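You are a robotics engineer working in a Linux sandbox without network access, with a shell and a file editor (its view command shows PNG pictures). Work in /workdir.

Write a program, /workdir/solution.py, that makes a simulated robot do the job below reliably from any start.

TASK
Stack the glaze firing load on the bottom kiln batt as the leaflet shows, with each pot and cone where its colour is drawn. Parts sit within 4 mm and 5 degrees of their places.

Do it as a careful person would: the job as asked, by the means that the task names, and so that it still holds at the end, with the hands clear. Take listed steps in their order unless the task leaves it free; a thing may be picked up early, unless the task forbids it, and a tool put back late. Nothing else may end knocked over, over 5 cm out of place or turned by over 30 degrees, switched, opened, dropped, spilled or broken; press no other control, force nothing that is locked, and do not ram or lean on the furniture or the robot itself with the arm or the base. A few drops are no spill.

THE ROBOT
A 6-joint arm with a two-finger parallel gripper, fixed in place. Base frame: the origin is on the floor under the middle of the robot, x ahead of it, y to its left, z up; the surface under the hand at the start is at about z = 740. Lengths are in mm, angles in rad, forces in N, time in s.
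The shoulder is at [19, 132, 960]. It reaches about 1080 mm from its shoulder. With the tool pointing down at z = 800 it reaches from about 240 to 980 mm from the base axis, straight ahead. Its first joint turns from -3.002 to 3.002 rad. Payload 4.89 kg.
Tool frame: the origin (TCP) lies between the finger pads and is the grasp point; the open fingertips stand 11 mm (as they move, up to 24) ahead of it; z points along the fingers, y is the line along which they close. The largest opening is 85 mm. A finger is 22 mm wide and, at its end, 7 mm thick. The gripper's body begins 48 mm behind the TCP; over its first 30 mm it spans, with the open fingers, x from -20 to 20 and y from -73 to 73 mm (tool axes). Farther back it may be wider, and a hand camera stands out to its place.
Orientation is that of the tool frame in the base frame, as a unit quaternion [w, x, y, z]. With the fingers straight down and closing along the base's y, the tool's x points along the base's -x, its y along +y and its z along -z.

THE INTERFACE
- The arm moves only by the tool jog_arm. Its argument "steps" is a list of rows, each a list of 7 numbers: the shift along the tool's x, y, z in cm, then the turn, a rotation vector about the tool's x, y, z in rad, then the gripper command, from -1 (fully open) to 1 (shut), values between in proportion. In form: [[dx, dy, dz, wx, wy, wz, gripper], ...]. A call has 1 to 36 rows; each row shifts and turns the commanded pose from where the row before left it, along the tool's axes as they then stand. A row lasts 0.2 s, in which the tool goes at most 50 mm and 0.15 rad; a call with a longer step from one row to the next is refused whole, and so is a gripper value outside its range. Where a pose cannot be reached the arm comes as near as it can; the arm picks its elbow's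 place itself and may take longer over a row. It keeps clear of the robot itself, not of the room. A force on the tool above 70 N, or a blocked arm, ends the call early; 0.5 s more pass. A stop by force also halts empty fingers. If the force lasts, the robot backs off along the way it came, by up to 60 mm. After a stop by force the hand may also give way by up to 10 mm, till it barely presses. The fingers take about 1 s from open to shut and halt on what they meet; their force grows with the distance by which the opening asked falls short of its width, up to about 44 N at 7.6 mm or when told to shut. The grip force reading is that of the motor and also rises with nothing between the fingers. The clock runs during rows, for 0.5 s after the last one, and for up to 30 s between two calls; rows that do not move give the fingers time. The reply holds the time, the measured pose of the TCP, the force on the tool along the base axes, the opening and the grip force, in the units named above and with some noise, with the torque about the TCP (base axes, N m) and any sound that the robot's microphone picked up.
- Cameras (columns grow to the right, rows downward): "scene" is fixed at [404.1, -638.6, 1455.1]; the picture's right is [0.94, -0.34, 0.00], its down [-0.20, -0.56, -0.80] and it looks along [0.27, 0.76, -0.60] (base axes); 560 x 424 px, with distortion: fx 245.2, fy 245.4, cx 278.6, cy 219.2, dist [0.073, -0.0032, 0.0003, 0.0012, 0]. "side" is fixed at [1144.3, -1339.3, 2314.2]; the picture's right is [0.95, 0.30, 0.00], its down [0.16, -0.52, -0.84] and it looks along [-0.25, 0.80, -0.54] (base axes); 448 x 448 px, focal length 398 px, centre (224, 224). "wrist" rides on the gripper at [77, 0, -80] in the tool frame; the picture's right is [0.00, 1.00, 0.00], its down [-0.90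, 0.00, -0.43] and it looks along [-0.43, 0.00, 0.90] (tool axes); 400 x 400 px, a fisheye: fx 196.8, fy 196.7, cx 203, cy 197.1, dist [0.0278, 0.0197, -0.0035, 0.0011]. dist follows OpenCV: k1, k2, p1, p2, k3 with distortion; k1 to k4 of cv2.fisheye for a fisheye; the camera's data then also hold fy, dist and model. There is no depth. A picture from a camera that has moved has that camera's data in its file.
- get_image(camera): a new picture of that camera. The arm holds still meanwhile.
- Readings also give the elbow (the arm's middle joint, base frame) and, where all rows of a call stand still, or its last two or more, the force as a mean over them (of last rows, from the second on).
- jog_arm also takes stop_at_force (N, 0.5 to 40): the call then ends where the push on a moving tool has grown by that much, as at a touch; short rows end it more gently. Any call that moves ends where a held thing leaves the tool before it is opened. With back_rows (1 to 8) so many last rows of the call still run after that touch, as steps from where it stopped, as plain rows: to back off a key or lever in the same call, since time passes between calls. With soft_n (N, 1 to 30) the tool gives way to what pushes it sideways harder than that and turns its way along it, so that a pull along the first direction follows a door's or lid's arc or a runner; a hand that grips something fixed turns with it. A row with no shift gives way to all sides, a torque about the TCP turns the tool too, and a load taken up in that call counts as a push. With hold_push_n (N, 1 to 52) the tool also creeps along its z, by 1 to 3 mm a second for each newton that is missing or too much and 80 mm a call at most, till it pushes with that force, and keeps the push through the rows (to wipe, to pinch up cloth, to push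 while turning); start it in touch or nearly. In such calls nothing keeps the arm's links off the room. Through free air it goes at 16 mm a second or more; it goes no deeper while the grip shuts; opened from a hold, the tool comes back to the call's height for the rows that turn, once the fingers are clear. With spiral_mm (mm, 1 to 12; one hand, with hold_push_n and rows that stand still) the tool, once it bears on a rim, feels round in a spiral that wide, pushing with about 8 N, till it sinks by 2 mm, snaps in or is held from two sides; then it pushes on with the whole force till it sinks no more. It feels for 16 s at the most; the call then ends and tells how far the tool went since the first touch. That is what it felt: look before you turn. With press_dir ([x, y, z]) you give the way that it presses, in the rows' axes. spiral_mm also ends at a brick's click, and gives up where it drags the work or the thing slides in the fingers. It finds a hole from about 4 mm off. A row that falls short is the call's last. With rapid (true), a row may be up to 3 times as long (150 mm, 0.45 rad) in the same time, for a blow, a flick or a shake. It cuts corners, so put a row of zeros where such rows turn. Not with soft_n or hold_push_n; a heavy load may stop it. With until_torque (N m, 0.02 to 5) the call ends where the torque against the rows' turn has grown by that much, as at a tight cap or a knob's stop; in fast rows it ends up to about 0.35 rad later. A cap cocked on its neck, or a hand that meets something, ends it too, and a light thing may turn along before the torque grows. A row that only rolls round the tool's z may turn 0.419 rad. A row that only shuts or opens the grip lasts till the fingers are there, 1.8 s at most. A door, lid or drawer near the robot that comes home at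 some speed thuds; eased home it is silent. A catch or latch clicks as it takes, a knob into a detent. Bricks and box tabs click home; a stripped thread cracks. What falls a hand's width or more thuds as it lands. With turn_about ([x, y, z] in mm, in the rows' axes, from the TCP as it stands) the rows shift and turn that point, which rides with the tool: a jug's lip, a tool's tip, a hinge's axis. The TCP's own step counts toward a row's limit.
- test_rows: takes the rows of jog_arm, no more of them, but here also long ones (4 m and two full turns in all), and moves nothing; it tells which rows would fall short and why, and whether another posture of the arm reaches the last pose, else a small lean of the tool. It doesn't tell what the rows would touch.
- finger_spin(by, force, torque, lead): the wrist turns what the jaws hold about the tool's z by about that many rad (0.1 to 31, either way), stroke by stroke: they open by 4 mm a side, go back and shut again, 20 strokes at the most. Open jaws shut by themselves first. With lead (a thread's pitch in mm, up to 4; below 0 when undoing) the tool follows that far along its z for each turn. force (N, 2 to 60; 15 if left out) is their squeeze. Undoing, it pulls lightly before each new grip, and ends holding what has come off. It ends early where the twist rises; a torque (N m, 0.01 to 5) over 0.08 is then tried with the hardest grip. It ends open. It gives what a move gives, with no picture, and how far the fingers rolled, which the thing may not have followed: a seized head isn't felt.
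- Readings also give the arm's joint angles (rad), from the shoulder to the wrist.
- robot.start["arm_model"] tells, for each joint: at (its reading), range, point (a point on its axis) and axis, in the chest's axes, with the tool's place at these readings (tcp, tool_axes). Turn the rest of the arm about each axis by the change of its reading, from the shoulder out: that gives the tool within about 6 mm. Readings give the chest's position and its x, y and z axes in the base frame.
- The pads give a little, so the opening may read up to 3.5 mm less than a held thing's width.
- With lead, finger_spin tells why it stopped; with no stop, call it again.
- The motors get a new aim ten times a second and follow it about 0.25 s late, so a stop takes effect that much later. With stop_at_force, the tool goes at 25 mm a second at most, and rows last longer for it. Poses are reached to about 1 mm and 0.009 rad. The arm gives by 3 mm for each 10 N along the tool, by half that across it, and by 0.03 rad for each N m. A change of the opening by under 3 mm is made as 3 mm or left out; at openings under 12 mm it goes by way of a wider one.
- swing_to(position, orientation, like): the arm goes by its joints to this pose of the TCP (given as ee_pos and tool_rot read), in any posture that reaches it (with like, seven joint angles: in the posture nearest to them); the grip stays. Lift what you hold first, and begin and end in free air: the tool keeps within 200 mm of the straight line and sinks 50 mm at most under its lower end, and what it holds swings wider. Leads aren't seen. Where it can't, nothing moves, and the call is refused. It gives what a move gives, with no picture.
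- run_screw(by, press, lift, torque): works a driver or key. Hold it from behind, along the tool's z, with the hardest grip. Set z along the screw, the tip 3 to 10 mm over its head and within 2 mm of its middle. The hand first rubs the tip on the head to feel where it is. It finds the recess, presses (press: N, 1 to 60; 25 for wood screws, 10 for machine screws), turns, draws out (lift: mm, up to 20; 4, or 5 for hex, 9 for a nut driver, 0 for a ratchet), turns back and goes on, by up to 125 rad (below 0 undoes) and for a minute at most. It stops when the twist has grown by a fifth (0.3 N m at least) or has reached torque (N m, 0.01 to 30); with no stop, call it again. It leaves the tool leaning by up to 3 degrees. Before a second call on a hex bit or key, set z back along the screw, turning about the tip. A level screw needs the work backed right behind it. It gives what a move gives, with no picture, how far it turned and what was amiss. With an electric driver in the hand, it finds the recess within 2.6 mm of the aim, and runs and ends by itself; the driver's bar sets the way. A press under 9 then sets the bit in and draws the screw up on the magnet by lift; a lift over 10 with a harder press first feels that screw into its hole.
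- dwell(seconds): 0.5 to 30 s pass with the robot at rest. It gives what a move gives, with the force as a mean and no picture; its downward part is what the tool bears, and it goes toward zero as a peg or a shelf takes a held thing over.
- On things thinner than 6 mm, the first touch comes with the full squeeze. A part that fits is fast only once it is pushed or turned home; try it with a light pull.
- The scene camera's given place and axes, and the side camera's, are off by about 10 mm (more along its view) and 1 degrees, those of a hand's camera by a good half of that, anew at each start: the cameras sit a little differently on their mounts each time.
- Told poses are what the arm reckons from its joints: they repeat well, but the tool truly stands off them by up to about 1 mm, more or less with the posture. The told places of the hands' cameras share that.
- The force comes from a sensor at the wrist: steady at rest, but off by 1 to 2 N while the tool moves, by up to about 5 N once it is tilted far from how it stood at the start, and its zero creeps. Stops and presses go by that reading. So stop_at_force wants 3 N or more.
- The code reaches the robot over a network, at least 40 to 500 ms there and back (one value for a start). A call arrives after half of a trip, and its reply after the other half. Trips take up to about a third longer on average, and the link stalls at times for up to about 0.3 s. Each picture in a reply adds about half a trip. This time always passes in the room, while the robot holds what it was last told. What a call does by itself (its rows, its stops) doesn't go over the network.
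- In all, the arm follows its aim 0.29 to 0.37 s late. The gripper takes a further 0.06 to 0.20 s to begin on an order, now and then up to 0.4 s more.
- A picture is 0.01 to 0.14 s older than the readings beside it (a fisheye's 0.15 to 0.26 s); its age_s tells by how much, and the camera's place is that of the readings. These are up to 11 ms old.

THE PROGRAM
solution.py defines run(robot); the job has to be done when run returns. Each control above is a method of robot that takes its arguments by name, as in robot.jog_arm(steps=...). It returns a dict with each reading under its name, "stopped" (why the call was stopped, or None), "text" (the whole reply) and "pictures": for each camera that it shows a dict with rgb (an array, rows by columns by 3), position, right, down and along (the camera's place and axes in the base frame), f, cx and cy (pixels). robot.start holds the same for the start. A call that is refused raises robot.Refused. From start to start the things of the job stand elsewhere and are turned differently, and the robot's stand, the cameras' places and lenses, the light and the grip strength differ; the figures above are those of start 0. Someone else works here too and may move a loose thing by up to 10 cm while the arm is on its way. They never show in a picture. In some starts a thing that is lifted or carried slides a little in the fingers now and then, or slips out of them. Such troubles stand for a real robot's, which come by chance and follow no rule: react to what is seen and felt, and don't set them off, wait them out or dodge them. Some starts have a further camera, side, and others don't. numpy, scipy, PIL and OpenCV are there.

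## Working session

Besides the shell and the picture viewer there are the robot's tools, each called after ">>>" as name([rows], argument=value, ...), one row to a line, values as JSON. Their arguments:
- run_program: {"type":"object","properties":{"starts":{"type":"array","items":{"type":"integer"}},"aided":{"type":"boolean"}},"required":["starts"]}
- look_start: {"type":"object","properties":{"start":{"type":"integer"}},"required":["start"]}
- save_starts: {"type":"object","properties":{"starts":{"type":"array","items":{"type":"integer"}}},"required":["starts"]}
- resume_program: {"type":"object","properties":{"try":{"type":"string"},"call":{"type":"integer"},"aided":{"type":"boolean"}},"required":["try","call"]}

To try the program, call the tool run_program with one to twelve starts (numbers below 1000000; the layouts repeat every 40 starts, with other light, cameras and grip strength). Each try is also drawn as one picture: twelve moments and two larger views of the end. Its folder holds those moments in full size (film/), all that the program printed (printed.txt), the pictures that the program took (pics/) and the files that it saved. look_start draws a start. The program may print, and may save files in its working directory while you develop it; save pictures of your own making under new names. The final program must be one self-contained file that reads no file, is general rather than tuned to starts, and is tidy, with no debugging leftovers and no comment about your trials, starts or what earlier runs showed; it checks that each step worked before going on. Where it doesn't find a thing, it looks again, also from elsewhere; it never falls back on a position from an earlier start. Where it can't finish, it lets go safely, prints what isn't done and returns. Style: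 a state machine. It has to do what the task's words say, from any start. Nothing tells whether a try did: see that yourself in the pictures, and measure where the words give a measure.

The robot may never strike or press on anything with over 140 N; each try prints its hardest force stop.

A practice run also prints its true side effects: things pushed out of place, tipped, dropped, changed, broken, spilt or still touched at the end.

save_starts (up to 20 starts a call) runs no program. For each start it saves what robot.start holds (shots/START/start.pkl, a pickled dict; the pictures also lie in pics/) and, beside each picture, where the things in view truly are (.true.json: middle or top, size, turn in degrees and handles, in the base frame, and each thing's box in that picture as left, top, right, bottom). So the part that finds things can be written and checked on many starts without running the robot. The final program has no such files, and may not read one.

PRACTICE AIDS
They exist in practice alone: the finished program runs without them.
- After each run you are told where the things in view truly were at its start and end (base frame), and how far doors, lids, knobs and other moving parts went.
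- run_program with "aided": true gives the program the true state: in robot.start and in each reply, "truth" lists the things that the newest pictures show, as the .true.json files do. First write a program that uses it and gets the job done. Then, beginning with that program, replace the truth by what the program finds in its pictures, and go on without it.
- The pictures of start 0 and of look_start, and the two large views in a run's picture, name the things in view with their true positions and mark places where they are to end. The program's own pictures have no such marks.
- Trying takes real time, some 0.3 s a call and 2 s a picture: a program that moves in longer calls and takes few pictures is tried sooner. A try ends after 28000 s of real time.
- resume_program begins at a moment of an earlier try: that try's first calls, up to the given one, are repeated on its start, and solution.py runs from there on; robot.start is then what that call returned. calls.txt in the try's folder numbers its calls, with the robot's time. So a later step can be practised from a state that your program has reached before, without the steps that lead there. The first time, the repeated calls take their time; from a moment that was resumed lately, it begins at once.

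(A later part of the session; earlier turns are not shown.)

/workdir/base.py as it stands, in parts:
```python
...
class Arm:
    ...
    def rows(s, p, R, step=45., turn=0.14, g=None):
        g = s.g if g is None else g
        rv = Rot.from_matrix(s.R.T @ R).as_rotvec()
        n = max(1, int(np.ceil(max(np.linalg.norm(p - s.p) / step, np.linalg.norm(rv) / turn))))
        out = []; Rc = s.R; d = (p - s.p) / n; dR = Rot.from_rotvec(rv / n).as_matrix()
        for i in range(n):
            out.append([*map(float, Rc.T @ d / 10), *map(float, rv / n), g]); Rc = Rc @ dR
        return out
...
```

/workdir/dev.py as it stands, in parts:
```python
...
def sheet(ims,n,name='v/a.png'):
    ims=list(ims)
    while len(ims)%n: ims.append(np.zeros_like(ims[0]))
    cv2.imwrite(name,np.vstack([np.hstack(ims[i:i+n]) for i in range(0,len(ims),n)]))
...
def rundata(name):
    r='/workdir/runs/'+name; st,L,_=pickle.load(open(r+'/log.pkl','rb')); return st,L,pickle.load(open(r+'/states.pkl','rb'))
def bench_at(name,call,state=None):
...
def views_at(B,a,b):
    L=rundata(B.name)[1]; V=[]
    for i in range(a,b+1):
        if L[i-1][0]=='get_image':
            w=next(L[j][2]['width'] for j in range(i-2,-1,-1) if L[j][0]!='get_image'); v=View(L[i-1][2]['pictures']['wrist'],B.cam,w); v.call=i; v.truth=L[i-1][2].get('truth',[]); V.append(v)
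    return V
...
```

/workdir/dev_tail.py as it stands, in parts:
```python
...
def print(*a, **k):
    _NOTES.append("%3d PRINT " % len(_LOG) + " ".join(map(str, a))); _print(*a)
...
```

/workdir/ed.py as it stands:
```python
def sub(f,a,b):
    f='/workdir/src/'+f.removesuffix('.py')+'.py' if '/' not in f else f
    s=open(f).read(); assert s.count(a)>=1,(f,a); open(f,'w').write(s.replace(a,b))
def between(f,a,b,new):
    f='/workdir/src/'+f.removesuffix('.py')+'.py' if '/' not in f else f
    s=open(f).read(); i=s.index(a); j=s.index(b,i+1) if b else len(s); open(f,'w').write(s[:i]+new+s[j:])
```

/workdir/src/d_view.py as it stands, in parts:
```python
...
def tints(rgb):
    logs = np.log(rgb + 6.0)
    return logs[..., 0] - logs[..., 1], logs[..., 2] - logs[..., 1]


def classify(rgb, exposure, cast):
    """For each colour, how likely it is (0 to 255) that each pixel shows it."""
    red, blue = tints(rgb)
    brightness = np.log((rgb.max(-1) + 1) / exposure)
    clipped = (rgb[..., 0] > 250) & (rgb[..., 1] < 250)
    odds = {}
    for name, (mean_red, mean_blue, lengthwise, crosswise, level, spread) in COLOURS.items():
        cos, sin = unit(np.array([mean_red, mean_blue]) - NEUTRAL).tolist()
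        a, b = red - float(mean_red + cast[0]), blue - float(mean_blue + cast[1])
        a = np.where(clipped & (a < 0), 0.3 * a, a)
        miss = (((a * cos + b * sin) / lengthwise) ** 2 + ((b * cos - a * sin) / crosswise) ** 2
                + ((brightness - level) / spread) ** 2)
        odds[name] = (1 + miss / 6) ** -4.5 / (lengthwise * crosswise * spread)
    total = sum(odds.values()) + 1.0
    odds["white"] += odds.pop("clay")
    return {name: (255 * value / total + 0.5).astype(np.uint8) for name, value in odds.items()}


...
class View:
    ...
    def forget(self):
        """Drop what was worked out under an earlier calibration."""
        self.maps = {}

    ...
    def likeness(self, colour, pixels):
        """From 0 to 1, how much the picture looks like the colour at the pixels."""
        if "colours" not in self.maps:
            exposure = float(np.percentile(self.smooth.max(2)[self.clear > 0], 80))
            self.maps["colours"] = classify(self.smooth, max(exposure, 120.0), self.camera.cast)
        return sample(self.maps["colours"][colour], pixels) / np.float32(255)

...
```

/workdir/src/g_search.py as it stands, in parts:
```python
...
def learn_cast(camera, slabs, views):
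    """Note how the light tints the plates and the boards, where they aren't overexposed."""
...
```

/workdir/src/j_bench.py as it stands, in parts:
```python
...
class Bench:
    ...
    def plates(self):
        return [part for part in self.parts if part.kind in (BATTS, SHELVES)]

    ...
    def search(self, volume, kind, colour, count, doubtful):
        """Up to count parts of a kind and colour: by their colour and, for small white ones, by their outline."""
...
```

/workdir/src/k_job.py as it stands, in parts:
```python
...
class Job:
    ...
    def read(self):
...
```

```bash
cd /workdir; export OMP_NUM_THREADS=1 OPENBLAS_NUM_THREADS=1; grep "found\|plates" runs/023_start1178/notes.txt | head -30 | cut -c1-200; cat > t_col.py <<'E'
from dev import *
name=sys.argv[1]; st,L,S=rundata(name); c=[s for s in S if s[1]=='CHOOSE'][0][0]; B=bench_at(name,c,'CHOOSE'); V=views_at(B,1,c)
vs=[v for v in V if v.call in map(int,sys.argv[2:])]
def paint(v):
    v.forget(); v.likeness('white',np.zeros((1,1,2))); M=v.maps['colours']
    return np.dstack([M['white'],M['board'],M['grey']])
a=[paint(v) for v in vs]; learn_cast(B.cam,B.plates()+B.boards,V); b=[paint(v) for v in vs]
sheet([v.rgb[:,:,::-1] for v in vs]+a+b,len(vs))
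E
python t_col.py 023_start1178 $(python - <<'E'
from dev import *
B=bench_at('023_start1178',50,'CHOOSE'); print(*[v.call for v in views_at(B,27,40)][:4])
E
)
```

```text
 13 PRINT overview: the leaflet wasn't found
 26  155 plates <527.2 623.9 740.0 y-135.3 t0.0> <314.3 747.1 770.0 y136.8 t0.0> <365.8 476.0 743.5 y146.7 t60.0> 0.48 0.47 0.36
 34  211 plates <527.9 624.4 740.0 y-135.4 t0.0> <314.8 748.6 769.4 y136.7 t0.0> <364.7 475.9 743.5 y146.7 t60.0> 0.56 0.50 [8.92 -4.85 -0.77 0.35 0.87 -0.19] [0.00 0.00]
 59  323 found white shelf <314.2 748.4 769.0 y136.9 t0.0> 0.55 1531 True
 59  333 found blue pot <717.5 518.0 749.0 y128.9 t0.0> 0.44 498 True
 59  339 found yellow pot <775.3 319.1 749.0 y134.8 t0.0> 0.42 558 True
 59  344 found teal pot <713.7 395.2 749.0 y158.9 t0.0> 0.55 555 True
 59  350 found pink pot <857.8 373.8 749.0 y-161.7 t0.0> 0.33 608 True
 59  354 found green pot <640.3 474.6 749.0 y-173.1 t0.0> 0.49 531 True
 59  362 found terracotta holder <437.4 946.9 749.0 y-163.8 t0.0> 0.56 958 True
 59  367 found white setter <895.7 492.1 749.0 y122.5 t0.0> 0.41 469 True
 59  367 found white setter <784.4 613.7 749.0 y136.5 t0.0> 0.42 415 True
 59  367 found white setter <793.1 437.0 749.0 y149.7 t0.0> 0.42 436 True
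 59  393 found white prop <694.1 314.8 749.0 y152.4 t0.0> 0.37 510 True
 59  393 found white prop <533.5 445.8 740.0 y135.3 t0.0> 0.36 569 True
 59  393 found white prop <727.0 257.7 749.0 y134.1 t0.0> 0.27 536 True
 59  395 found red cone <349.3 873.3 749.0 y132.5 t0.0> 0.57 309 True
 59  397 found white cone <436.4 791.3 749.0 y19.2 t0.0> 0.39 326 True
 59  400 found white cone <436.4 791.3 749.0 y19.2 t0.0> 0.39 326 True
 59  401 found grey cone <392.9 832.1 749.0 y15.0 t0.0> 0.48 313 True
 80  588 found blue pot <711.6 453.9 749.0 y-44.0 t0.0> 0.47 298 True
 80  589 found white prop <694.2 314.4 749.0 y-6.6 t0.0> 0.34 324 True
 80  593 found white prop <694.2 314.4 749.0 y-6.6 t0.0> 0.34 324 True
229 1556 found terracotta holder <462.2 905.5 749.0 y-152.2 t0.0> 0.45 630 True
229 1558 found grey cone <581.6 734.3 748.9 y15.5 t10.1> 0.54 79 False
322 2284 found grey cone <606.4 710.0 740.2 y14.8 t9.1> 0.28 112 False
329 2400 found grey cone <601.4 717.8 754.1 y14.1 t26.4> 0.27 183 False
356 2586 found grey cone <392.4 832.5 749.0 y139.4 t0.0> 0.35 124 TrueTraceback (most recent call last):
  File "<stdin>", line 2, in <module>
  File "/workdir/dev.py", line 88, in bench_at
    st,L,S=rundata(name); c,n,D=[s for s in S if s[0]<=call and state in(None,s[1])][-1]
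                                ~~~~~~~~~~~~~~~~~~~~~~~~~~~~~~~~~~~~~~~~~~~~~~~~~~~~^^^^
IndexError: list index out of range
Traceback (most recent call last):
  File "/workdir/t_col.py", line 8, in <module>
    sheet([v.rgb[:,:,::-1] for v in vs]+a+b,len(vs))
    ~~~~~^^^^^^^^^^^^^^^^^^^^^^^^^^^^^^^^^^^^^^^^^^^
  File "/workdir/dev.py", line 28, in sheet
    while len(ims)%n: ims.append(np.zeros_like(ims[0]))
          ~~~~~~~~^~
ZeroDivisionError: integer modulo by zero
```

View /workdir/v/a.png

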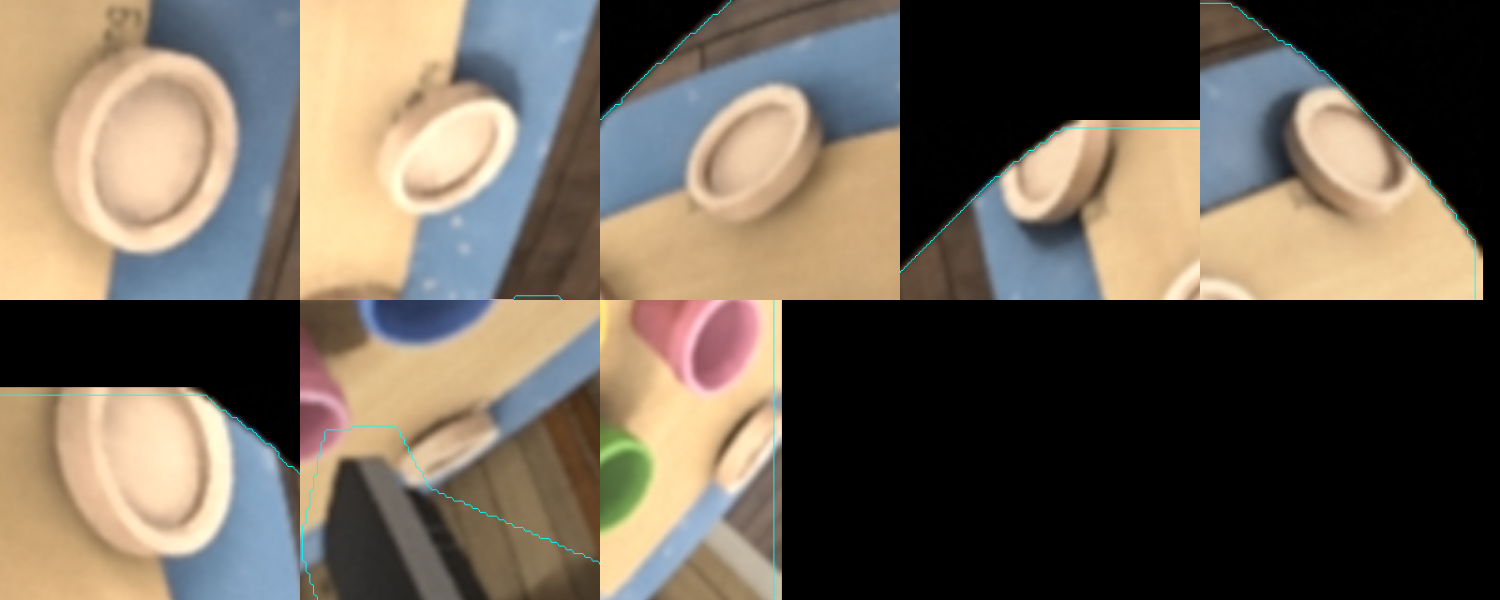

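```bash
cd /workdir; export OMP_NUM_THREADS=1 OPENBLAS_NUM_THREADS=1; python t_col.py 023_start1178 $(python - <<'E'
from dev import *
B=bench_at('023_start1178',59,'CHOOSE'); print(*[v.call for v in views_at(B,40,59)][1:5])
E
)
```

```text
(no output)
```

View /workdir/v/a.png

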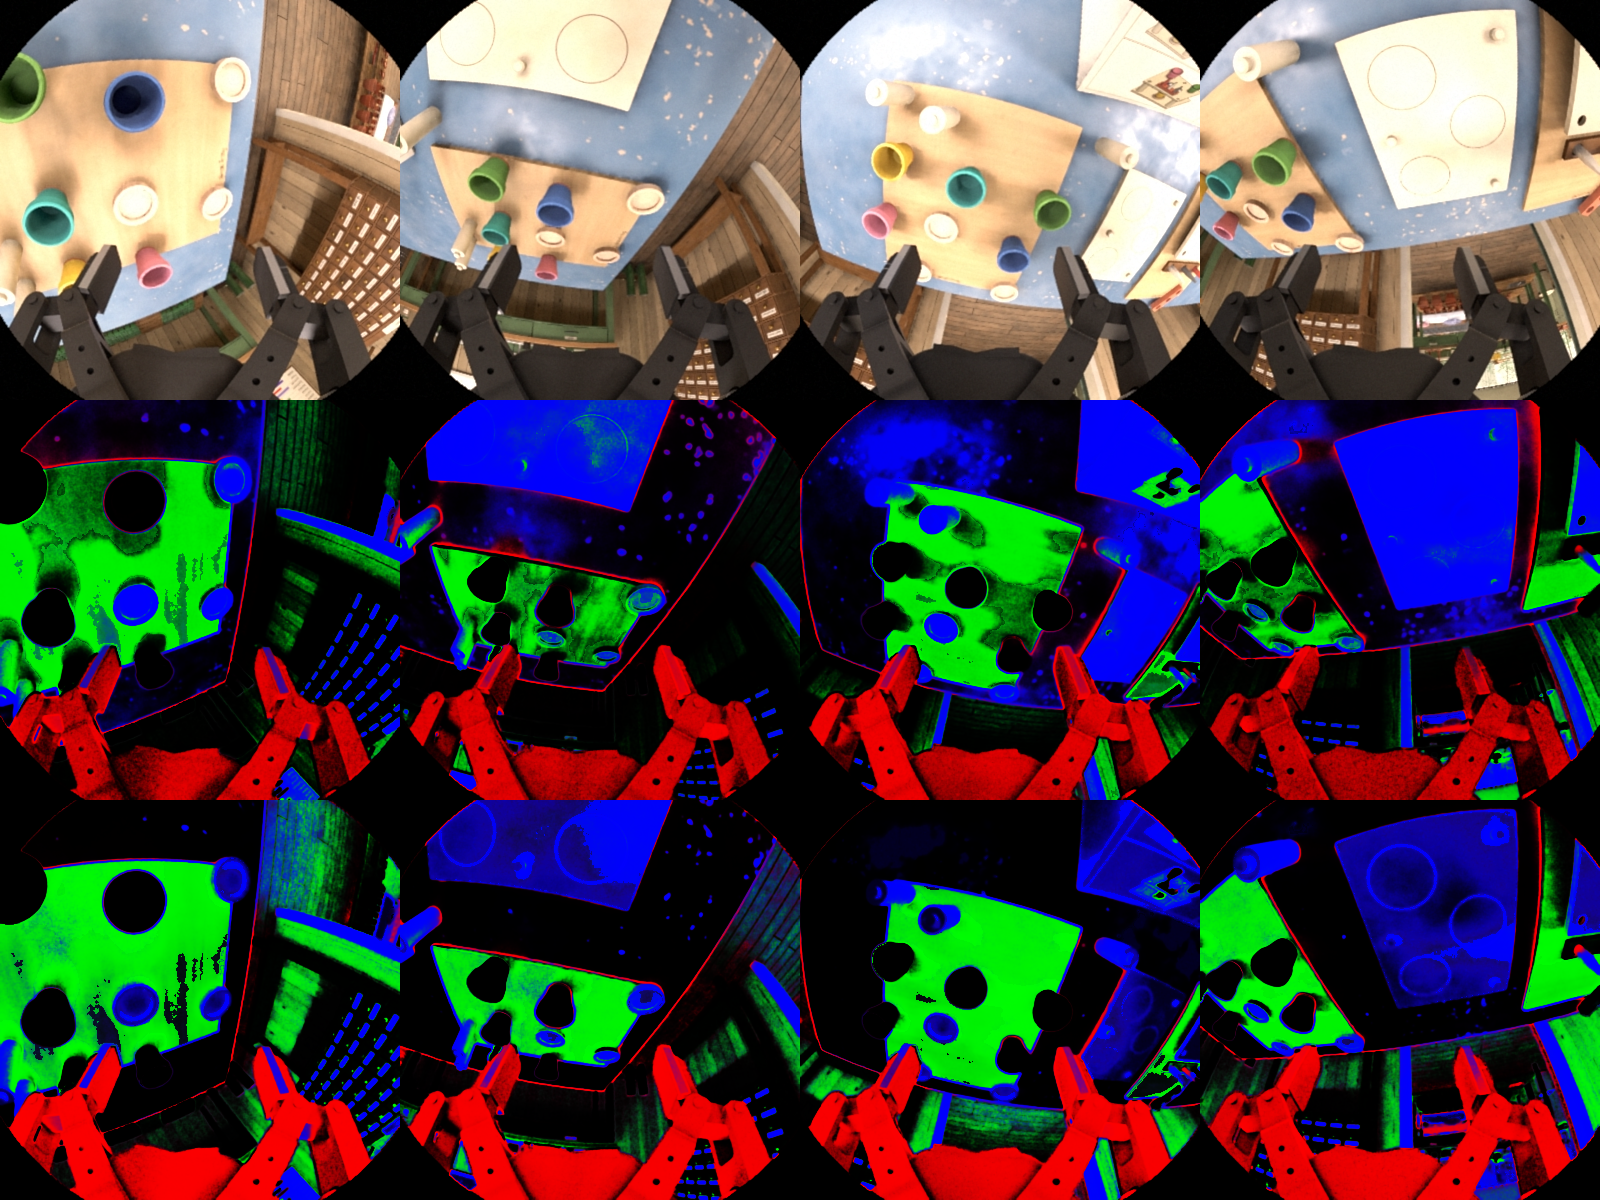

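```bash
cd /workdir; export OMP_NUM_THREADS=1 OPENBLAS_NUM_THREADS=1; python - <<'E'
from ed import *
sub('d_view','''    """For each colour, how likely it is (0 to 255) that each pixel shows it."""
    red, blue = tints(rgb)
''','''    """For each colour, how likely it is (0 to 255) that each pixel shows it. Overexposure bleaches the cast out."""
    unbleached = np.clip((252 - rgb[..., 1]) / 10, 0, 1)
    red, blue = (tint - float(shift) * unbleached for tint, shift in zip(tints(rgb), cast))
''')
sub('d_view','a, b = red - float(mean_red + cast[0]), blue - float(mean_blue + cast[1])','a, b = red - mean_red, blue - mean_blue')
E
python t_col.py 023_start1178 $(python - <<'E'
from dev import *
B=bench_at('023_start1178',59,'CHOOSE'); print(*[v.call for v in views_at(B,40,59)][1:5])
E
); python t_survey.py 023_start1178 028_start2235
```

```text
023_start1178 [0.099, -0.053] lack [] false [] weakest white prop 0.29 setters [0.55, 0.54, 0.5] junk ('white', 'cone', 0.33) 45
028_start2235 [0.023, -0.063] lack [] false [] weakest teal pot 0.45 setters [0.59, 0.55, 0.54] junk ('white', 'prop', 0.18) 28
```

View /workdir/v/a.png

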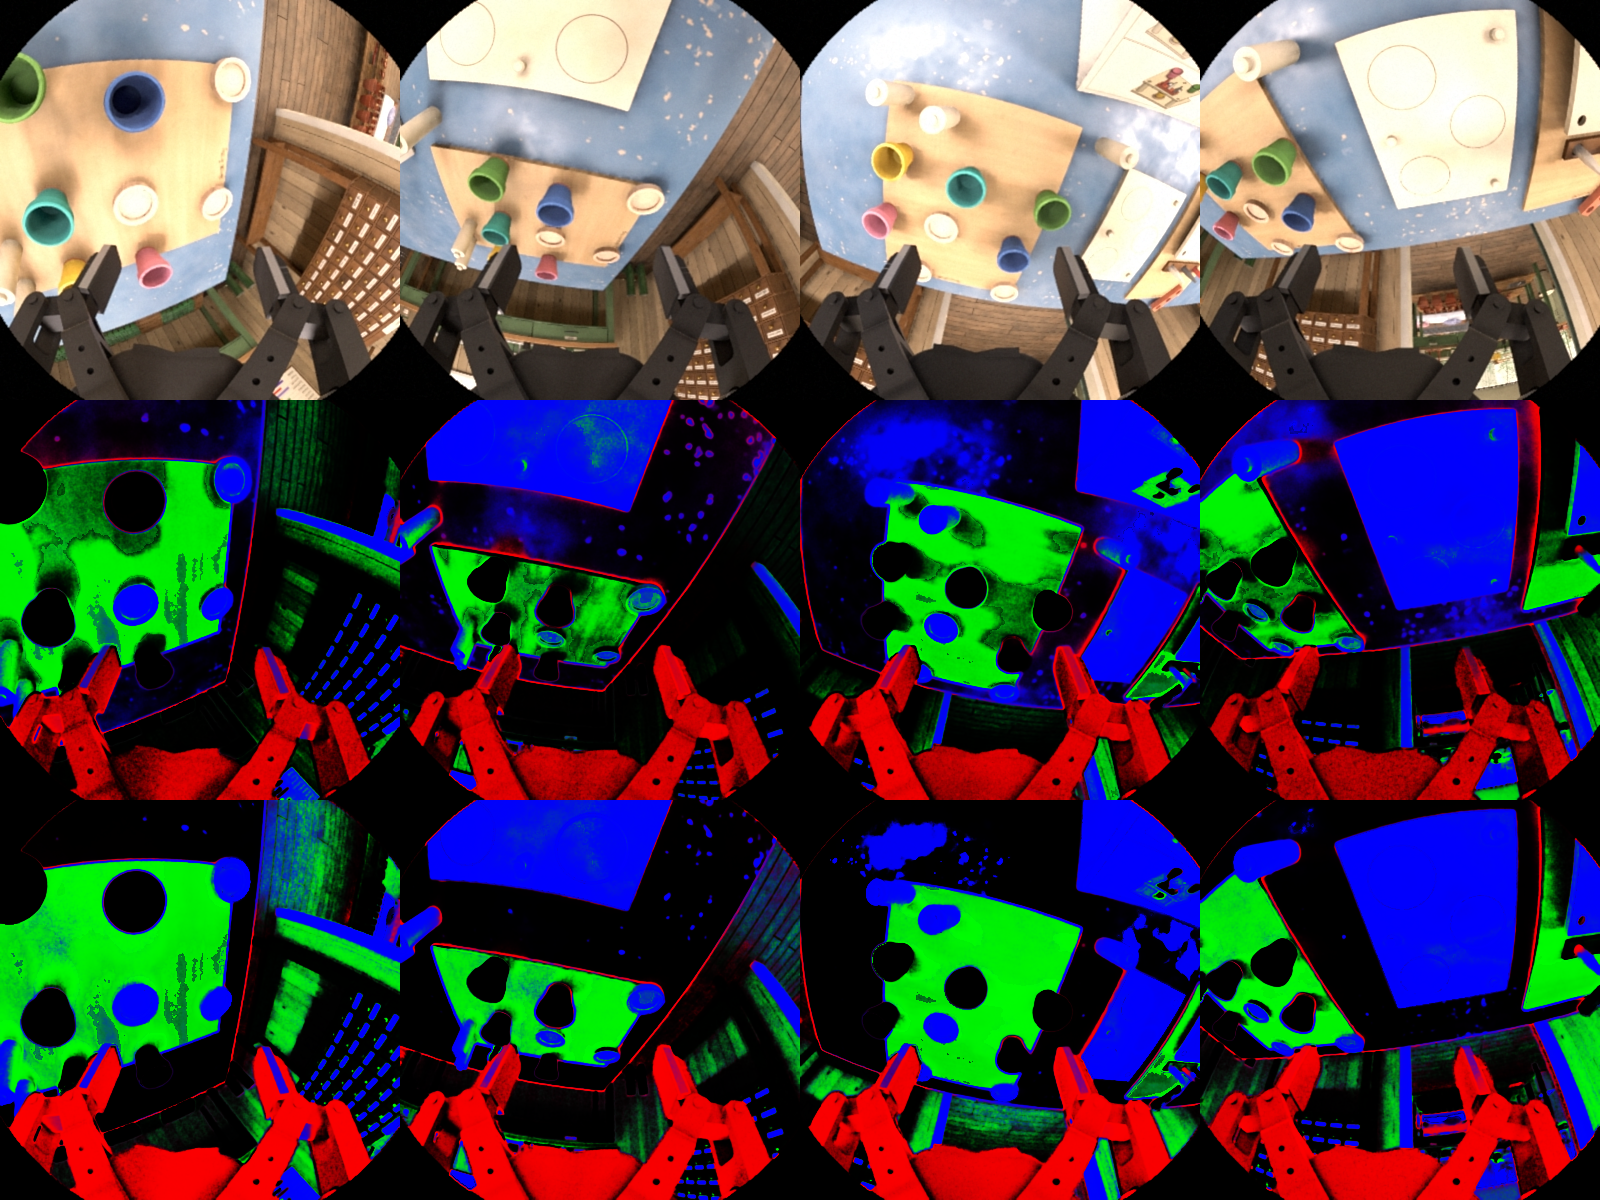

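```bash
cd /workdir; export OMP_NUM_THREADS=1 OPENBLAS_NUM_THREADS=1; python t_end.py runs/028_*; grep -n -B12 -A16 "PRINT carry" runs/028_start2236/notes.txt | cut -c1-200; grep "plan \|dragged\|PRINT\|== SEEK\|== SURVEY" runs/028_start2208/notes.txt | cut -c1-170; nohup python t_survey.py $(ls runs | grep -E "^0(1[3-9]|2[0-8])_" | sort -r) > survey_new.txt 2>&1 &
```

```text
runs/028_start2208 15 worst (2.6, 'white') dz 0 turn (2, 'red') tilt 0
runs/028_start2211 15 worst (2.5, 'green') dz 0 turn (1, 'white') tilt 0
runs/028_start2218 15 worst (1.9, 'holder') dz 0 turn (1, 'holder') tilt 0
runs/028_start2221 15 worst (2.0, 'green') dz 0 turn (1, 'shelf') tilt 0
runs/028_start2226 15 worst (3.1, 'white') dz 0 turn (2, 'red') tilt 0
runs/028_start2235 16 worst (450.2, 'teal') dz 81 turn (39, 'white') tilt 21
runs/028_start2236 15 worst (4.0, 'red') dz 0 turn (1, 'red') tilt 0
runs/028_start2238 15 worst (3.1, 'red') dz 0 turn (2, 'white') tilt 0
347-327 1571 check <-0.5 -0.2 0.0 y-119.7 t0.0> 0.77 79
348-327 1572 == CHOOSE
349-327 1573 plan step 8: grey cone at [36.0, 0.0] on the holder <896.9 378.9 749.0 y-27.9 t0.0> 3.13 (15.00 None 0.00 4.00 0.14 1.05 [0.27 1.19 0.64 1.96 1.53 -0.29])
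350-327 1573 == LOCATE
351-329 1582 locate [1.91 0.78 0.00] 0.68 0.95 79 (0.96)
352-329 1582 == PICK
353-332 1592 gripped <-0.0 -0.4 0.2 y-0.2 t0.5> [0.80 0.00 0.90] 13.70 15.90
354-334 1597 == CARRY
355-335 1604 == PLACE
356-336 1607 in hand False [0.16 0.10 -4.31] 5.01 0.63 29 13.70
357-336 1607 track holder <-0.1 -0.0 -0.0 y0.2 t0.0> 0.83 78
358-336 1607 == CARRY
359:336 PRINT carry: the cone can't be set down in this grip
360-336 1607 == RECOVER
361-337 1613 == CARRY
362-338 1618 == PLACE
363-339 1620 in hand True [-0.00 -0.34 4.32] -5.09 0.75 26 13.70
364-339 1620 == CARRY
365-340 1625 == PLACE
366-341 1626 in hand True [0.00 0.00 -0.00] 0.02 0.74 26 13.70
367-342 1634 touch True [0.29 -0.45 0.29] [1.10 0.40 0.70]
368-342 1634 == RELEASE
369-344 1641 == CHECK
370-345 1642 check <0.9 -0.4 -0.0 y0.4 t0.0> 0.84 79
371-345 1642 == CHOOSE
372-345 1646 plan step 8: grey cone at [36.0, 0.0] on the holder <740.4 -232.3 749.0 y-18.4 t0.0> 2.76 (15.00 None 0.00 4.00 0.00 4.19 [-0.52 0.76 1.46 2.22 1.57 1.90])
373-345 1646 == LOCATE
374-347 1663 locate [-2.45 -1.41 -0.00] 0.83 0.90 79 (0.90)
375-347 1663 == PICK
 25   82 == SURVEY
 45  287 plan step 2: white setter at [0.0, -36.0] on the batt <951.9 -54.1 749.0 y100.7 t20.6> 1.16 (2.00 None 0.00 7.00 0.28 [-0.18 1.17 0.71 1.97 1.64 -1.53])
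 58  364 plan step 2: white setter at [60.0, 32.0] on the batt <955.5 -180.7 749.0 y53.2 t0.0> 0.90 (2.00 None 0.00 7.00 0.14 [-0.36 1.20 0.67 2.01 1.54 -0.23])
 71  421 plan step 2: white setter at [-60.0, 32.0] on the batt <955.4 -268.7 749.0 y77.7 t0.0> 0.97 (2.00 None 0.00 7.00 -0.28 [-0.47 1.20 0.72 2.16 1.43 2.64])
 84  481 plan step 3: blue pot at [-60.0, 32.0] on the batt <870.1 -82.5 749.0 y62.8 t0.0> 0.60 (39 12 0.00 7.00 0.00 [-0.27 0.96 1.05 2.00 1.57 -0.58])
 97  534 plan step 3: yellow pot at [0.0, -36.0] on the batt <793.5 -268.4 749.0 y114.5 t0.0> 0.62 (39 12 0.00 7.00 0.00 [-0.52 0.88 1.20 2.08 1.57 -0.17])
101 PRINT pick: the hand didn't get down to the pot freely
102  558 == SEEK
108  585 plan step 3: yellow pot at [0.0, -36.0] on the batt <803.9 -205.5 749.0 y-49.6 t0.0> 0.61 (39 12 0.00 7.00 0.00 [-0.44 0.86 1.24 2.10 1.57 1.21])
121  659 plan step 3: teal pot at [60.0, 32.0] on the batt <874.9 -268.6 749.0 y97.5 t0.0> 0.69 (39 12 0.00 7.00 0.00 [-0.48 1.08 0.81 1.88 1.57 0.70])
134  716 plan step 4: white prop at [-88.0, -58.0] on the batt <682.0 -98.6 749.0 y57.2 t0.0> 0.61 (48 14 0.00 7.00 0.00 [-0.37 0.57 1.75 2.33 1.57 -1.11])
150  784 plan step 4: white prop at [88.0, -58.0] on the batt <685.3 -162.2 749.0 y73.1 t0.0> 0.70 (48 14 0.00 7.00 0.14 [-0.52 0.59 1.73 2.33 1.43 -1.53])
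168  853 plan step 4: white prop at [0.0, 58.0] on the batt <598.1 -283.3 740.0 y121.7 t0.0> 0.60 (48 14 0.00 7.00 0.00 [-0.71 0.55 1.83 2.38 1.57 0.05])
190  942 plan step 5: white shelf at [0.0, 0.0] on the batt <769.6 428.1 769.0 y87.0 t0.0> 0.46 (-5.00 None 0.00 0.00 0.00 1.57 [0.38 1.01 0.98 1.99 1.57 -2.71])
207 1031 plan aside holder inf None
207 1034 plan drag 7.89 ([48.41 -0.00 16.00] <947.0 410.7 791.5 y-148.1 t149.6> [0.26 1.22 0.76 2.49 1.42 -0.26] <954.9 331.7 749.0 y-131.6 t0.0>)
213 1067 dragged False [-26.40 -120.27 -0.26] [0.60 0.80 5.20]
214 1071 == SEEK
220 1099 plan step 6: green pot at [66.0, 36.0] on the shelf <775.3 -158.3 749.0 y115.4 t0.0> 0.68 (39 12 0.00 7.00 0.14 [-0.40 0.74 1.53 2.41 1.56 -0.06])
233 1162 plan step 6: pink pot at [-66.0, 36.0] on the shelf <875.0 -180.4 749.0 y135.4 t0.0> 0.60 (39 12 0.00 7.00 0.00 [-0.38 1.01 0.94 1.95 1.57 0.66])
246 1229 plan step 7: terracotta holder at [0.0, -48.0] on the shelf <969.2 306.6 749.0 y-162.5 t0.0> 1.31 (2.00 None 0.00 7.00 0.42 3.14 [0.17 1.20 0.77 2.39 1.52 -0.12]
259 1299 plan step 8: white cone at [0.0, 0.0] on the holder <881.4 361.8 749.0 y90.0 t0.0> 2.73 (15.00 None 0.00 4.00 0.14 4.19 [0.29 1.16 0.70 1.95 1.67 0.81])
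277 1366 plan step 8: grey cone at [36.0, 0.0] on the holder <884.6 422.0 749.0 y88.2 t0.0> 3.73 (19.00 None 0.00 7.00 0.42 0.00 [0.22 1.21 0.64 1.96 1.17 -1.30])
293 1429 plan step 8: red cone at [-36.0, 0.0] on the holder <889.1 486.1 749.0 y172.2 t0.0> 3.59 (15.00 None 0.00 4.00 0.42 4.19 [0.33 1.20 0.73 2.29 1.35 -0.54])
375 1836 == SEEK
381 1861 plan step 7: terracotta holder at [0.0, -48.0] on the shelf <846.6 66.1 825.6 y7.7 t0.0> 0.74 (2.00 None 0.00 7.00 0.00 0.00 [-0.09 0.84 1.13 1.97 1.57 -0.22])
392 1932 plan step 8: white cone at [0.0, 0.0] on the holder <843.9 68.2 829.6 y-1.6 t0.2> 2.66 (19.00 None 0.00 7.00 0.00 0.00 [-0.09 0.81 1.12 1.93 1.57 -0.06])
401 1982 plan step 8: red cone at [-36.0, 0.0] on the holder <807.5 65.8 831.9 y-171.2 t13.8> 3.31 (19.00 None 0.00 7.00 0.00 2.09 [-0.06 0.63 1.52 2.38 1.65 0.84])
431 PRINT The load is stacked.
```

```bash
cd /workdir; export OMP_NUM_THREADS=1 OPENBLAS_NUM_THREADS=1; awk '$1>=293' runs/028_start2208/notes.txt | cut -c1-170; echo; awk '$1>=97 && $1<=108' runs/028_start2208/notes.txt | cut -c1-170; echo;  awk '$1>=347' runs/028_start2236/notes.txt | cut -c1-170; cat t_end.py
```

```text
293 1429 track holder <-0.0 -0.0 -0.0 y0.0 t0.0> 0.77 147
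293 1429 check <0.7 -0.3 -0.0 y-0.3 t0.0> 0.72 79
293 1429 == CHOOSE
293 1429 plan step 8: red cone at [-36.0, 0.0] on the holder <889.1 486.1 749.0 y172.2 t0.0> 3.59 (15.00 None 0.00 4.00 0.42 4.19 [0.33 1.20 0.73 2.29 1.35 -0.54])
293 1429 == LOCATE
295 1435 locate [2.70 -0.05 0.00] 0.66 0.99 55 (0.99)
295 1435 == PICK
298 1449 gripped <-1.0 -0.0 0.3 y0.2 t0.1> [0.30 0.20 0.70] 13.70 25.50
300 1458 == CARRY
301 1466 == PLACE
302 1468 in hand False [1.89 -1.26 1.54] 4.41 0.40 48 13.70
302 1468 track holder <0.1 0.1 0.0 y-0.0 t0.0> 0.76 107
302 1468 == CARRY
303 1475 == PLACE
304 1478 in hand True [0.54 -0.16 0.00] 0.02 0.47 48 13.70
304 1478 track holder <0.1 0.2 -0.0 y0.0 t0.0> 0.79 122
306 1487 in hand False [-1.07 -0.09 -2.81] 10.35 0.53 40 13.70
306 1487 track holder <-0.2 -0.2 0.0 y-0.1 t0.0> 0.76 81
311 1510 probe 0 True [0.28 -0.26 12.67] [0.40 0.90 1.00]
314 1524 in hand True [0.87 -0.10 0.01] -0.00 0.51 40 13.70
314 1524 track holder <0.0 -0.2 -0.0 y0.1 t0.0> 0.76 142
317 1543 probe 0 True [-0.81 0.13 11.76] [0.20 1.10 1.00]
320 1554 in hand True [0.23 0.01 0.01] -0.01 0.55 40 13.70
320 1554 track holder <0.6 0.1 0.0 y0.2 t0.0> 0.76 97
322 1565 probe 0 True [1.68 -0.07 12.56] [0.50 1.10 1.00]
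327 1589 probe 0 True [-1.92 -0.17 11.56] [0.60 0.90 1.10]
330 1605 probe 0 True [-0.02 1.03 11.66] [0.20 0.40 1.10]
335 1623 probe 0 True [-0.40 -0.78 11.85] [0.60 0.90 0.20]
338 1637 probe 0 True [2.78 -0.09 12.56] [0.40 1.10 1.00]
343 1662 probe 0 True [-2.62 0.53 10.66] [0.90 0.60 0.90]
346 1682 probe 0 True [-2.82 -0.47 10.86] [0.60 0.70 1.50]
349 1696 in hand True [-0.11 -0.06 -0.00] 0.01 0.55 40 13.70
349 1696 track holder <-0.2 -0.8 -0.0 y1.2 t0.0> 0.75 142
354 1724 probe 0 True [1.03 1.30 11.87] [0.70 0.80 1.00]
358 1747 probe 0 True [0.97 -1.14 12.04] [0.30 1.00 1.10]
361 1765 probe 0 True [-1.23 1.54 11.14] [0.70 1.20 1.10]
364 1779 probe 0 True [-0.93 -1.64 11.64] [1.40 1.50 1.20]
367 1794 probe 0 True [3.59 0.43 12.34] [0.70 1.10 0.80]
372 1824 probe 0 True [-3.53 0.14 1.84] [1.50 0.70 1.70]
372 1824 == RELEASE
374 1834 == CHECK
375 1836 track holder <-0.1 -1.9 0.0 y3.1 t0.0> 0.71 136
375 1836 check <2.6 -1.3 0.0 y120.0 t0.0> 0.23 78
375 1836 == SEEK
381 1859 track shelf <0.1 0.3 0.0 y-0.1 t0.0> 0.67 1140
381 1859 review step 6: pink pot at [-66.0, 36.0] on the shelf <0.6 -0.1 0.0 y-3.0 t0.0> 0.59 337
381 1859 review step 6: green pot at [66.0, 36.0] on the shelf <1.1 -1.0 0.0 y-0.5 t0.0> 0.62 270
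381 1859 review step 7: terracotta holder at [0.0, -48.0] on the shelf <2.7 -1.3 0.0 y5.3 t0.0> 0.72 513
381 1859 recheck red cone <811.7 61.0 831.9 y-166.7 t13.7> 0.66 189 0.10
381 1859 found red cone <811.7 61.0 831.9 y-166.7 t13.7> 0.66 189 False
381 1860 recheck white cone <846.9 66.5 832.5 y3.1 t0.5> 0.62 206 0.60
381 1860 recheck grey cone <881.5 70.8 831.9 y7.6 t0.9> 0.46 209 0.42
381 1860 recheck terracotta holder <846.5 66.1 825.9 y7.7 t0.3> 0.64 526 0.63
381 1860 == CHOOSE
381 1861 plan step 7: terracotta holder at [0.0, -48.0] on the shelf <846.6 66.1 825.6 y7.7 t0.0> 0.74 (2.00 None 0.00 7.00 0.00 0.00 [-0.09 0.84 1.13 1.97 1.57 -0.22])
381 1861 == LOCATE
383 1869 locate [-0.04 -0.28 0.00] 0.72 0.71 148 (0.77 0.94 0.71 0.99)
383 1869 track shelf <0.0 -0.2 0.0 y0.0 t0.0> 0.76 363
383 1869 == PICK
386 1887 gripped <-0.4 1.1 0.6 y-0.2 t0.3> [0.30 0.40 0.00] 28.10 33.40
386 1887 == NUDGE
389 1921 nudged [-0.38 0.42 1.00]
389 1921 == RELEASE
391 1930 == CHECK
392 1931 track shelf <-0.0 0.1 0.0 y-0.0 t0.0> 0.76 355
392 1931 check <-0.1 0.2 0.0 y0.1 t0.0> 0.70 148
392 1931 == CHOOSE
392 1931 == CHOOSE
392 1932 plan step 8: white cone at [0.0, 0.0] on the holder <843.9 68.2 829.6 y-1.6 t0.2> 2.66 (19.00 None 0.00 7.00 0.00 0.00 [-0.09 0.81 1.12 1.93 1.57 -0.06])
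392 1932 == LOCATE
394 1939 locate [2.34 -0.83 0.00] 0.75 0.88 79 (0.85 0.99)
394 1939 track holder <-0.1 0.1 0.0 y-0.0 t0.0> 0.68 148
394 1939 == PICK
397 1954 gripped <-0.1 0.5 -0.1 y-0.1 t0.1> [0.20 0.30 -0.20] 13.70 33.90
397 1954 == NUDGE
398 1970 nudged [-0.15 0.41 -0.01]
398 1970 == RELEASE
400 1978 == CHECK
401 1979 track holder <-0.7 0.2 -0.0 y0.2 t0.0> 0.72 141
401 1979 check <0.2 -0.1 0.0 y-0.2 t0.0> 0.72 79
401 1979 == CHOOSE
401 1982 plan step 8: red cone at [-36.0, 0.0] on the holder <807.5 65.8 831.9 y-171.2 t13.8> 3.31 (19.00 None 0.00 7.00 0.00 2.09 [-0.06 0.63 1.52 2.38 1.65 0.84])
401 1982 == LOCATE
403 1990 locate [0.31 -1.05 -0.08] 0.66 0.97 73 (0.98)
403 1990 == PICK
406 2004 gripped <-0.9 0.5 -0.6 y0.0 t0.1> [1.00 0.90 -0.60] 13.70 24.90
408 2013 == CARRY
409 2022 == PLACE
410 2024 in hand True [0.79 -0.33 0.00] 0.11 0.63 31 13.70
410 2024 track holder <-0.1 -0.4 -0.0 y-0.4 t0.0> 0.81 75
412 2034 in hand True [0.15 -0.18 0.00] -0.01 0.66 33 13.70
412 2034 track holder <0.1 0.3 -0.0 y0.2 t0.0> 0.70 58
414 2055 probe 0 True [-0.17 0.15 1.04] [0.80 0.20 0.40]
414 2055 == RELEASE
416 2067 == CHECK
417 2068 track holder <-0.1 0.1 -0.0 y0.1 t0.0> 0.75 132
417 2068 check <1.2 0.1 0.0 y-120.0 t0.0> 0.49 79
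417 2068 == CHOOSE
417 2068 == INSPECT
430 2118 track shelf <0.1 -0.0 0.1 y-0.0 t0.0> 0.68 2337
430 2118 review step 6: pink pot at [-66.0, 36.0] on the shelf <0.5 0.1 0.0 y0.1 t0.0> 0.63 656
430 2119 review step 6: green pot at [66.0, 36.0] on the shelf <0.9 -1.0 0.0 y-4.9 t0.0> 0.65 611
430 2119 review step 7: terracotta holder at [0.0, -48.0] on the shelf <-1.3 0.5 0.0 y0.1 t0.0> 0.60 1061
430 2119 review step 8: red cone at [-36.0, 0.0] on the holder <-0.1 -0.1 0.0 y0.5 t0.0> 0.51 391
430 2120 review step 8: white cone at [0.0, 0.0] on the holder <-1.3 -0.4 0.0 y0.8 t0.0> 0.53 399
430 2120 review step 8: grey cone at [36.0, 0.0] on the holder <-1.4 -0.6 -0.0 y1.7 t0.2> 0.60 366
430 2120 == CHOOSE
430 2120 == FINISH
431 PRINT The load is stacked.

 97  531 track batt <0.1 0.0 -0.0 y-0.0 t0.0> 0.83 249
 97  531 check <0.6 -0.4 -0.0 y73.3 t0.0> 0.62 95
 97  531 == CHOOSE
 97  534 plan step 3: yellow pot at [0.0, -36.0] on the batt <793.5 -268.4 749.0 y114.5 t0.0> 0.62 (39 12 0.00 7.00 0.00 [-0.52 0.88 1.20 2.08 1.57 -0.17])
 97  534 == LOCATE
 99  545 locate [0.26 -0.33 0.00] 0.69 0.95 109 (0.96 0.98 0.85 0.97 0.98)
 99  545 == PICK
101 PRINT pick: the hand didn't get down to the pot freely
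101  554 == RECOVER
102  558 == SEEK
108  580 recheck yellow pot <793.7 -270.6 748.4 y113.0 t2.8> -0.00 345 -0.00
108  580 recheck teal pot <875.0 -268.6 749.0 y99.3 t0.2> 0.64 340 0.65
108  580 recheck pink pot <875.1 -180.9 748.8 y137.7 t0.8> 0.56 173 0.55
108  581 recheck green pot <775.4 -158.5 749.2 y67.4 t0.3> 0.53 360 0.51
108  581 recheck white prop <685.2 -162.1 749.3 y13.5 t0.2> 0.58 251 0.56
108  583 found yellow pot <803.9 -205.5 749.0 y-49.6 t0.0> 0.55 339 True
108  583 candidates yellow pot (<804.0 -205.9 748.7 y-50.1 t0.6> 0.66 0.84) (<804.0 -205.9 748.7 y-80.9 t0.7> 0.66 0.84)
108  583 == CHOOSE
108  585 plan step 3: yellow pot at [0.0, -36.0] on the batt <803.9 -205.5 749.0 y-49.6 t0.0> 0.61 (39 12 0.00 7.00 0.00 [-0.44 0.86 1.24 2.10 1.57 1.21])
108  585 == LOCATE

347 1663 locate [-2.45 -1.41 -0.00] 0.83 0.90 79 (0.90)
347 1663 == PICK
350 1675 gripped <-1.2 0.1 0.3 y-0.1 t0.2> [0.90 0.50 1.50] 13.70 16.30
352 1682 == CARRY
353 1690 == PLACE
354 1692 in hand True [0.25 -0.29 0.01] -0.07 0.74 28 13.70
354 1693 track holder <0.4 -0.0 -0.0 y0.1 t0.0> 0.70 145
356 1702 in hand True [0.31 -0.07 -0.00] 0.05 0.58 28 13.70
356 1702 track holder <0.1 -0.5 -0.0 y-0.1 t0.0> 0.59 121
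359 1723 probe 0 True [-0.78 0.11 0.64] [0.90 -0.20 1.40]
359 1723 == RELEASE
361 1728 == CHECK
362 1729 track holder <-0.1 -0.2 -0.0 y-0.6 t0.0> 0.71 144
362 1729 check <1.4 -0.3 0.0 y119.9 t0.0> 0.71 79
362 1729 == CHOOSE
362 1729 == INSPECT
374 1775 track shelf <0.4 -0.3 0.1 y0.1 t0.0> 0.74 2173
374 1775 review step 6: pink pot at [-66.0, 36.0] on the shelf <1.8 0.1 0.0 y-3.6 t0.0> 0.64 651
374 1776 review step 6: green pot at [66.0, 36.0] on the shelf <0.3 -0.1 0.0 y7.5 t0.0> 0.69 621
374 1776 review step 7: terracotta holder at [0.0, -48.0] on the shelf <1.7 0.4 0.0 y-0.5 t0.0> 0.68 1036
374 1776 review step 8: red cone at [-36.0, 0.0] on the holder <1.4 -0.3 0.0 y1.3 t0.0> 0.49 429
374 1777 review step 8: white cone at [0.0, 0.0] on the holder <-1.4 -0.3 0.0 y1.0 t0.0> 0.58 423
374 1777 review step 8: grey cone at [36.0, 0.0] on the holder <0.1 -0.4 0.0 y2.2 t0.0> 0.58 359
374 1777 == CHOOSE
374 1777 == FINISH
375 PRINT The load is stacked.
"""Errors of the finished load: from a run's aided log, or from 'truly, at the end' lines pasted into a file."""
import sys,pickle,re,numpy as np
def errors(T):
    b=[t for t in T if 'batt' in t[0]][0]; a=np.radians(b[2]); R=np.array([[np.cos(a),np.sin(a)],[-np.sin(a),np.cos(a)]])
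    S=[(-60,32),(0,-36),(60,32)]
    W={'setter':(S,757),'prop':([(0,58),(-88,-58),(88,-58)],788),'blue':([S[0]],779),'yellow':([S[1]],779),'teal':([S[2]],779),'pink':([(-66,36)],848),'green':([(66,36)],848),
       'shelf':([(0,0)],822),'holder':([(0,-48)],834),'red':([(-36,-48)],860),'white':([(0,-48)],860),'grey':([(36,-48)],860)}
    out=[]
    for n,c,y,*r in T:
        k=next((k for k in W if k in n),None)
        if not k: continue
        p=R@(np.array(c[:2])-b[1][:2])
        if 'firing' in n: t=np.radians(y-b[2]); p=p+2.27*np.array([-np.sin(t),np.cos(t)])
        d=min(np.hypot(*(p-s)) for s in W[k][0]); per={'shelf':360,'holder':180}.get(k,120 if 'firing' in n else 0)
        turn=(y-b[2]+per/2)%per-per/2 if per else 0
        out.append((k,round(float(d),1),round(c[2]-W[k][1]),round(turn),r[0] if r else 0))
    return out
def show(name,T):
    E=errors(T); print(name,len(E),'worst',max((e[1],e[0]) for e in E),'dz',max(abs(e[2]) for e in E),'turn',max((abs(e[3]),e[0]) for e in E),'tilt',max(e[4] for e in E))
for r in sys.argv[1:]:
    if r.endswith('.txt'):
        for l in open(r):
            if 'middle' in l: show(l.split()[0],[(n.strip(),list(map(float,c.split(','))),float(y)) for n,c,y in re.findall(r'([a-z ]+) middle \[([^\]]+)\], turned ([-\d.]+)',l.split(':')[-1])])
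        continue
    st,L,*_=pickle.load(open(r+'/log.pkl','rb')); T={}
    for n,k,o in [l for l in L if l[0]=='get_image'][-6:]:
        for t in o.get('truth',[]): T[t['name'],tuple(t['centre'])]=(t['name'],t['centre'],t['yaw'],t['tilt'])
    show(r,list(T.values()))
```

```bash
cd /workdir; export OMP_NUM_THREADS=1 OPENBLAS_NUM_THREADS=1; grep " cone <" runs/028_start2208/notes.txt | grep "found\|recheck" | cut -c1-120; python - <<'E'
import glob,re,numpy as np
H=[];rows=[]
for f in sorted(glob.glob('runs/02[3-8]_*/notes.txt')):
    L=open(f).read().split('\n')
    h=[l for l in L if 'review step 7' in l]
    if h:
        x,y,z,t=map(float,re.search(r'shelf <(\S+) (\S+) (\S+) y(\S+)',h[0]).groups()); t=(t+90)%180-90
        H.append(max(np.hypot(x,y+s*36*np.radians(t)) for s in(-1,1)))
    for i,l in enumerate(L):
        if 'plan step 8' in l:
            seg=[]
            for m in L[i+1:]:
                if 'plan ' in m: break
                seg.append(m)
            n=sum('probe' in m for m in seg); sl=sum('in hand False' in m for m in seg)
            if n>2 or sl: rows.append((f.split('/')[1],l.split()[0],l.split()[5],'probes',n,'slid',sl,[m.split()[-3] for m in seg if 'in hand' in m][:4],[m.split()[-3:-2] for m in seg if ' locate ' in m and 0]))
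print(np.round(sorted(H),1))
for r in rows: print(*r)
E
cat survey_new.txt | cut -c1-200
```

```text
 45  265 found red cone <891.5 486.2 749.0 y127.6 t0.0> 0.41 240 True
 45  275 found white cone <881.2 362.1 749.0 y86.7 t0.0> 0.53 343 True
 45  282 found grey cone <884.7 422.1 749.0 y87.6 t0.0> 0.48 368 True
220 1096 recheck red cone <890.5 488.3 750.0 y173.5 t3.7> 0.65 189 0.57
220 1096 recheck white cone <881.5 363.2 750.8 y83.4 t1.1> 0.55 197 0.51
220 1096 recheck grey cone <884.5 422.3 750.6 y88.9 t0.6> 0.55 150 0.51
381 1859 recheck red cone <811.7 61.0 831.9 y-166.7 t13.7> 0.66 189 0.10
381 1859 found red cone <811.7 61.0 831.9 y-166.7 t13.7> 0.66 189 False
381 1860 recheck white cone <846.9 66.5 832.5 y3.1 t0.5> 0.62 206 0.60
381 1860 recheck grey cone <881.5 70.8 831.9 y7.6 t0.9> 0.46 209 0.42
[0.5 0.7 0.7 0.8 0.9 0.9 0.9 1.1 1.1 1.2 1.2 1.2 1.3 1.3 1.4 1.5 1.6 1.7
 1.7 1.7 1.8 1.8 1.8 1.9 2.  2.3 2.3 2.3 2.4 2.4 2.5 2.8 3.  3.  3.2 3.4
 3.7 4.8 5.4]
023_start1181 310 red probes 1 slid 1 ['0.75', '0.66'] []
023_start1185 281 grey probes 1 slid 1 ['0.64', '0.71'] []
025_start2025 283 red probes 1 slid 1 ['0.78', '0.80'] []
025_start2042 285 grey probes 1 slid 1 ['0.67', '0.77'] []
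026_start2102 272 white probes 4 slid 1 ['0.60', '0.69', '0.59'] []
027_start2133 326 red probes 0 slid 1 ['0.71', '0.68', '0.65'] []
027_start2142 315 grey probes 1 slid 1 ['0.66', '0.74'] []
028_start2208 259 white probes 1 slid 1 ['0.66', '0.91'] []
028_start2208 293 red probes 15 slid 2 ['0.40', '0.47', '0.53', '0.51'] []
028_start2211 270 red probes 1 slid 1 ['0.70', '0.53'] []
028_start2211 287 grey probes 2 slid 1 ['0.53', '0.58', '0.52'] []
028_start2236 303 red probes 3 slid 0 ['0.74', '0.61', '0.79'] []
028_start2236 327 grey probes 0 slid 1 ['0.63', '0.75', '0.74'] []
028_start2238 244 white probes 1 slid 1 ['0.48', '0.87'] []
028_start2238 [-0.005, -0.005] lack [] false [] weakest grey cone 0.43 setters [0.59, 0.59, 0.58] junk ('white', 'cone', 0.29) 31
```

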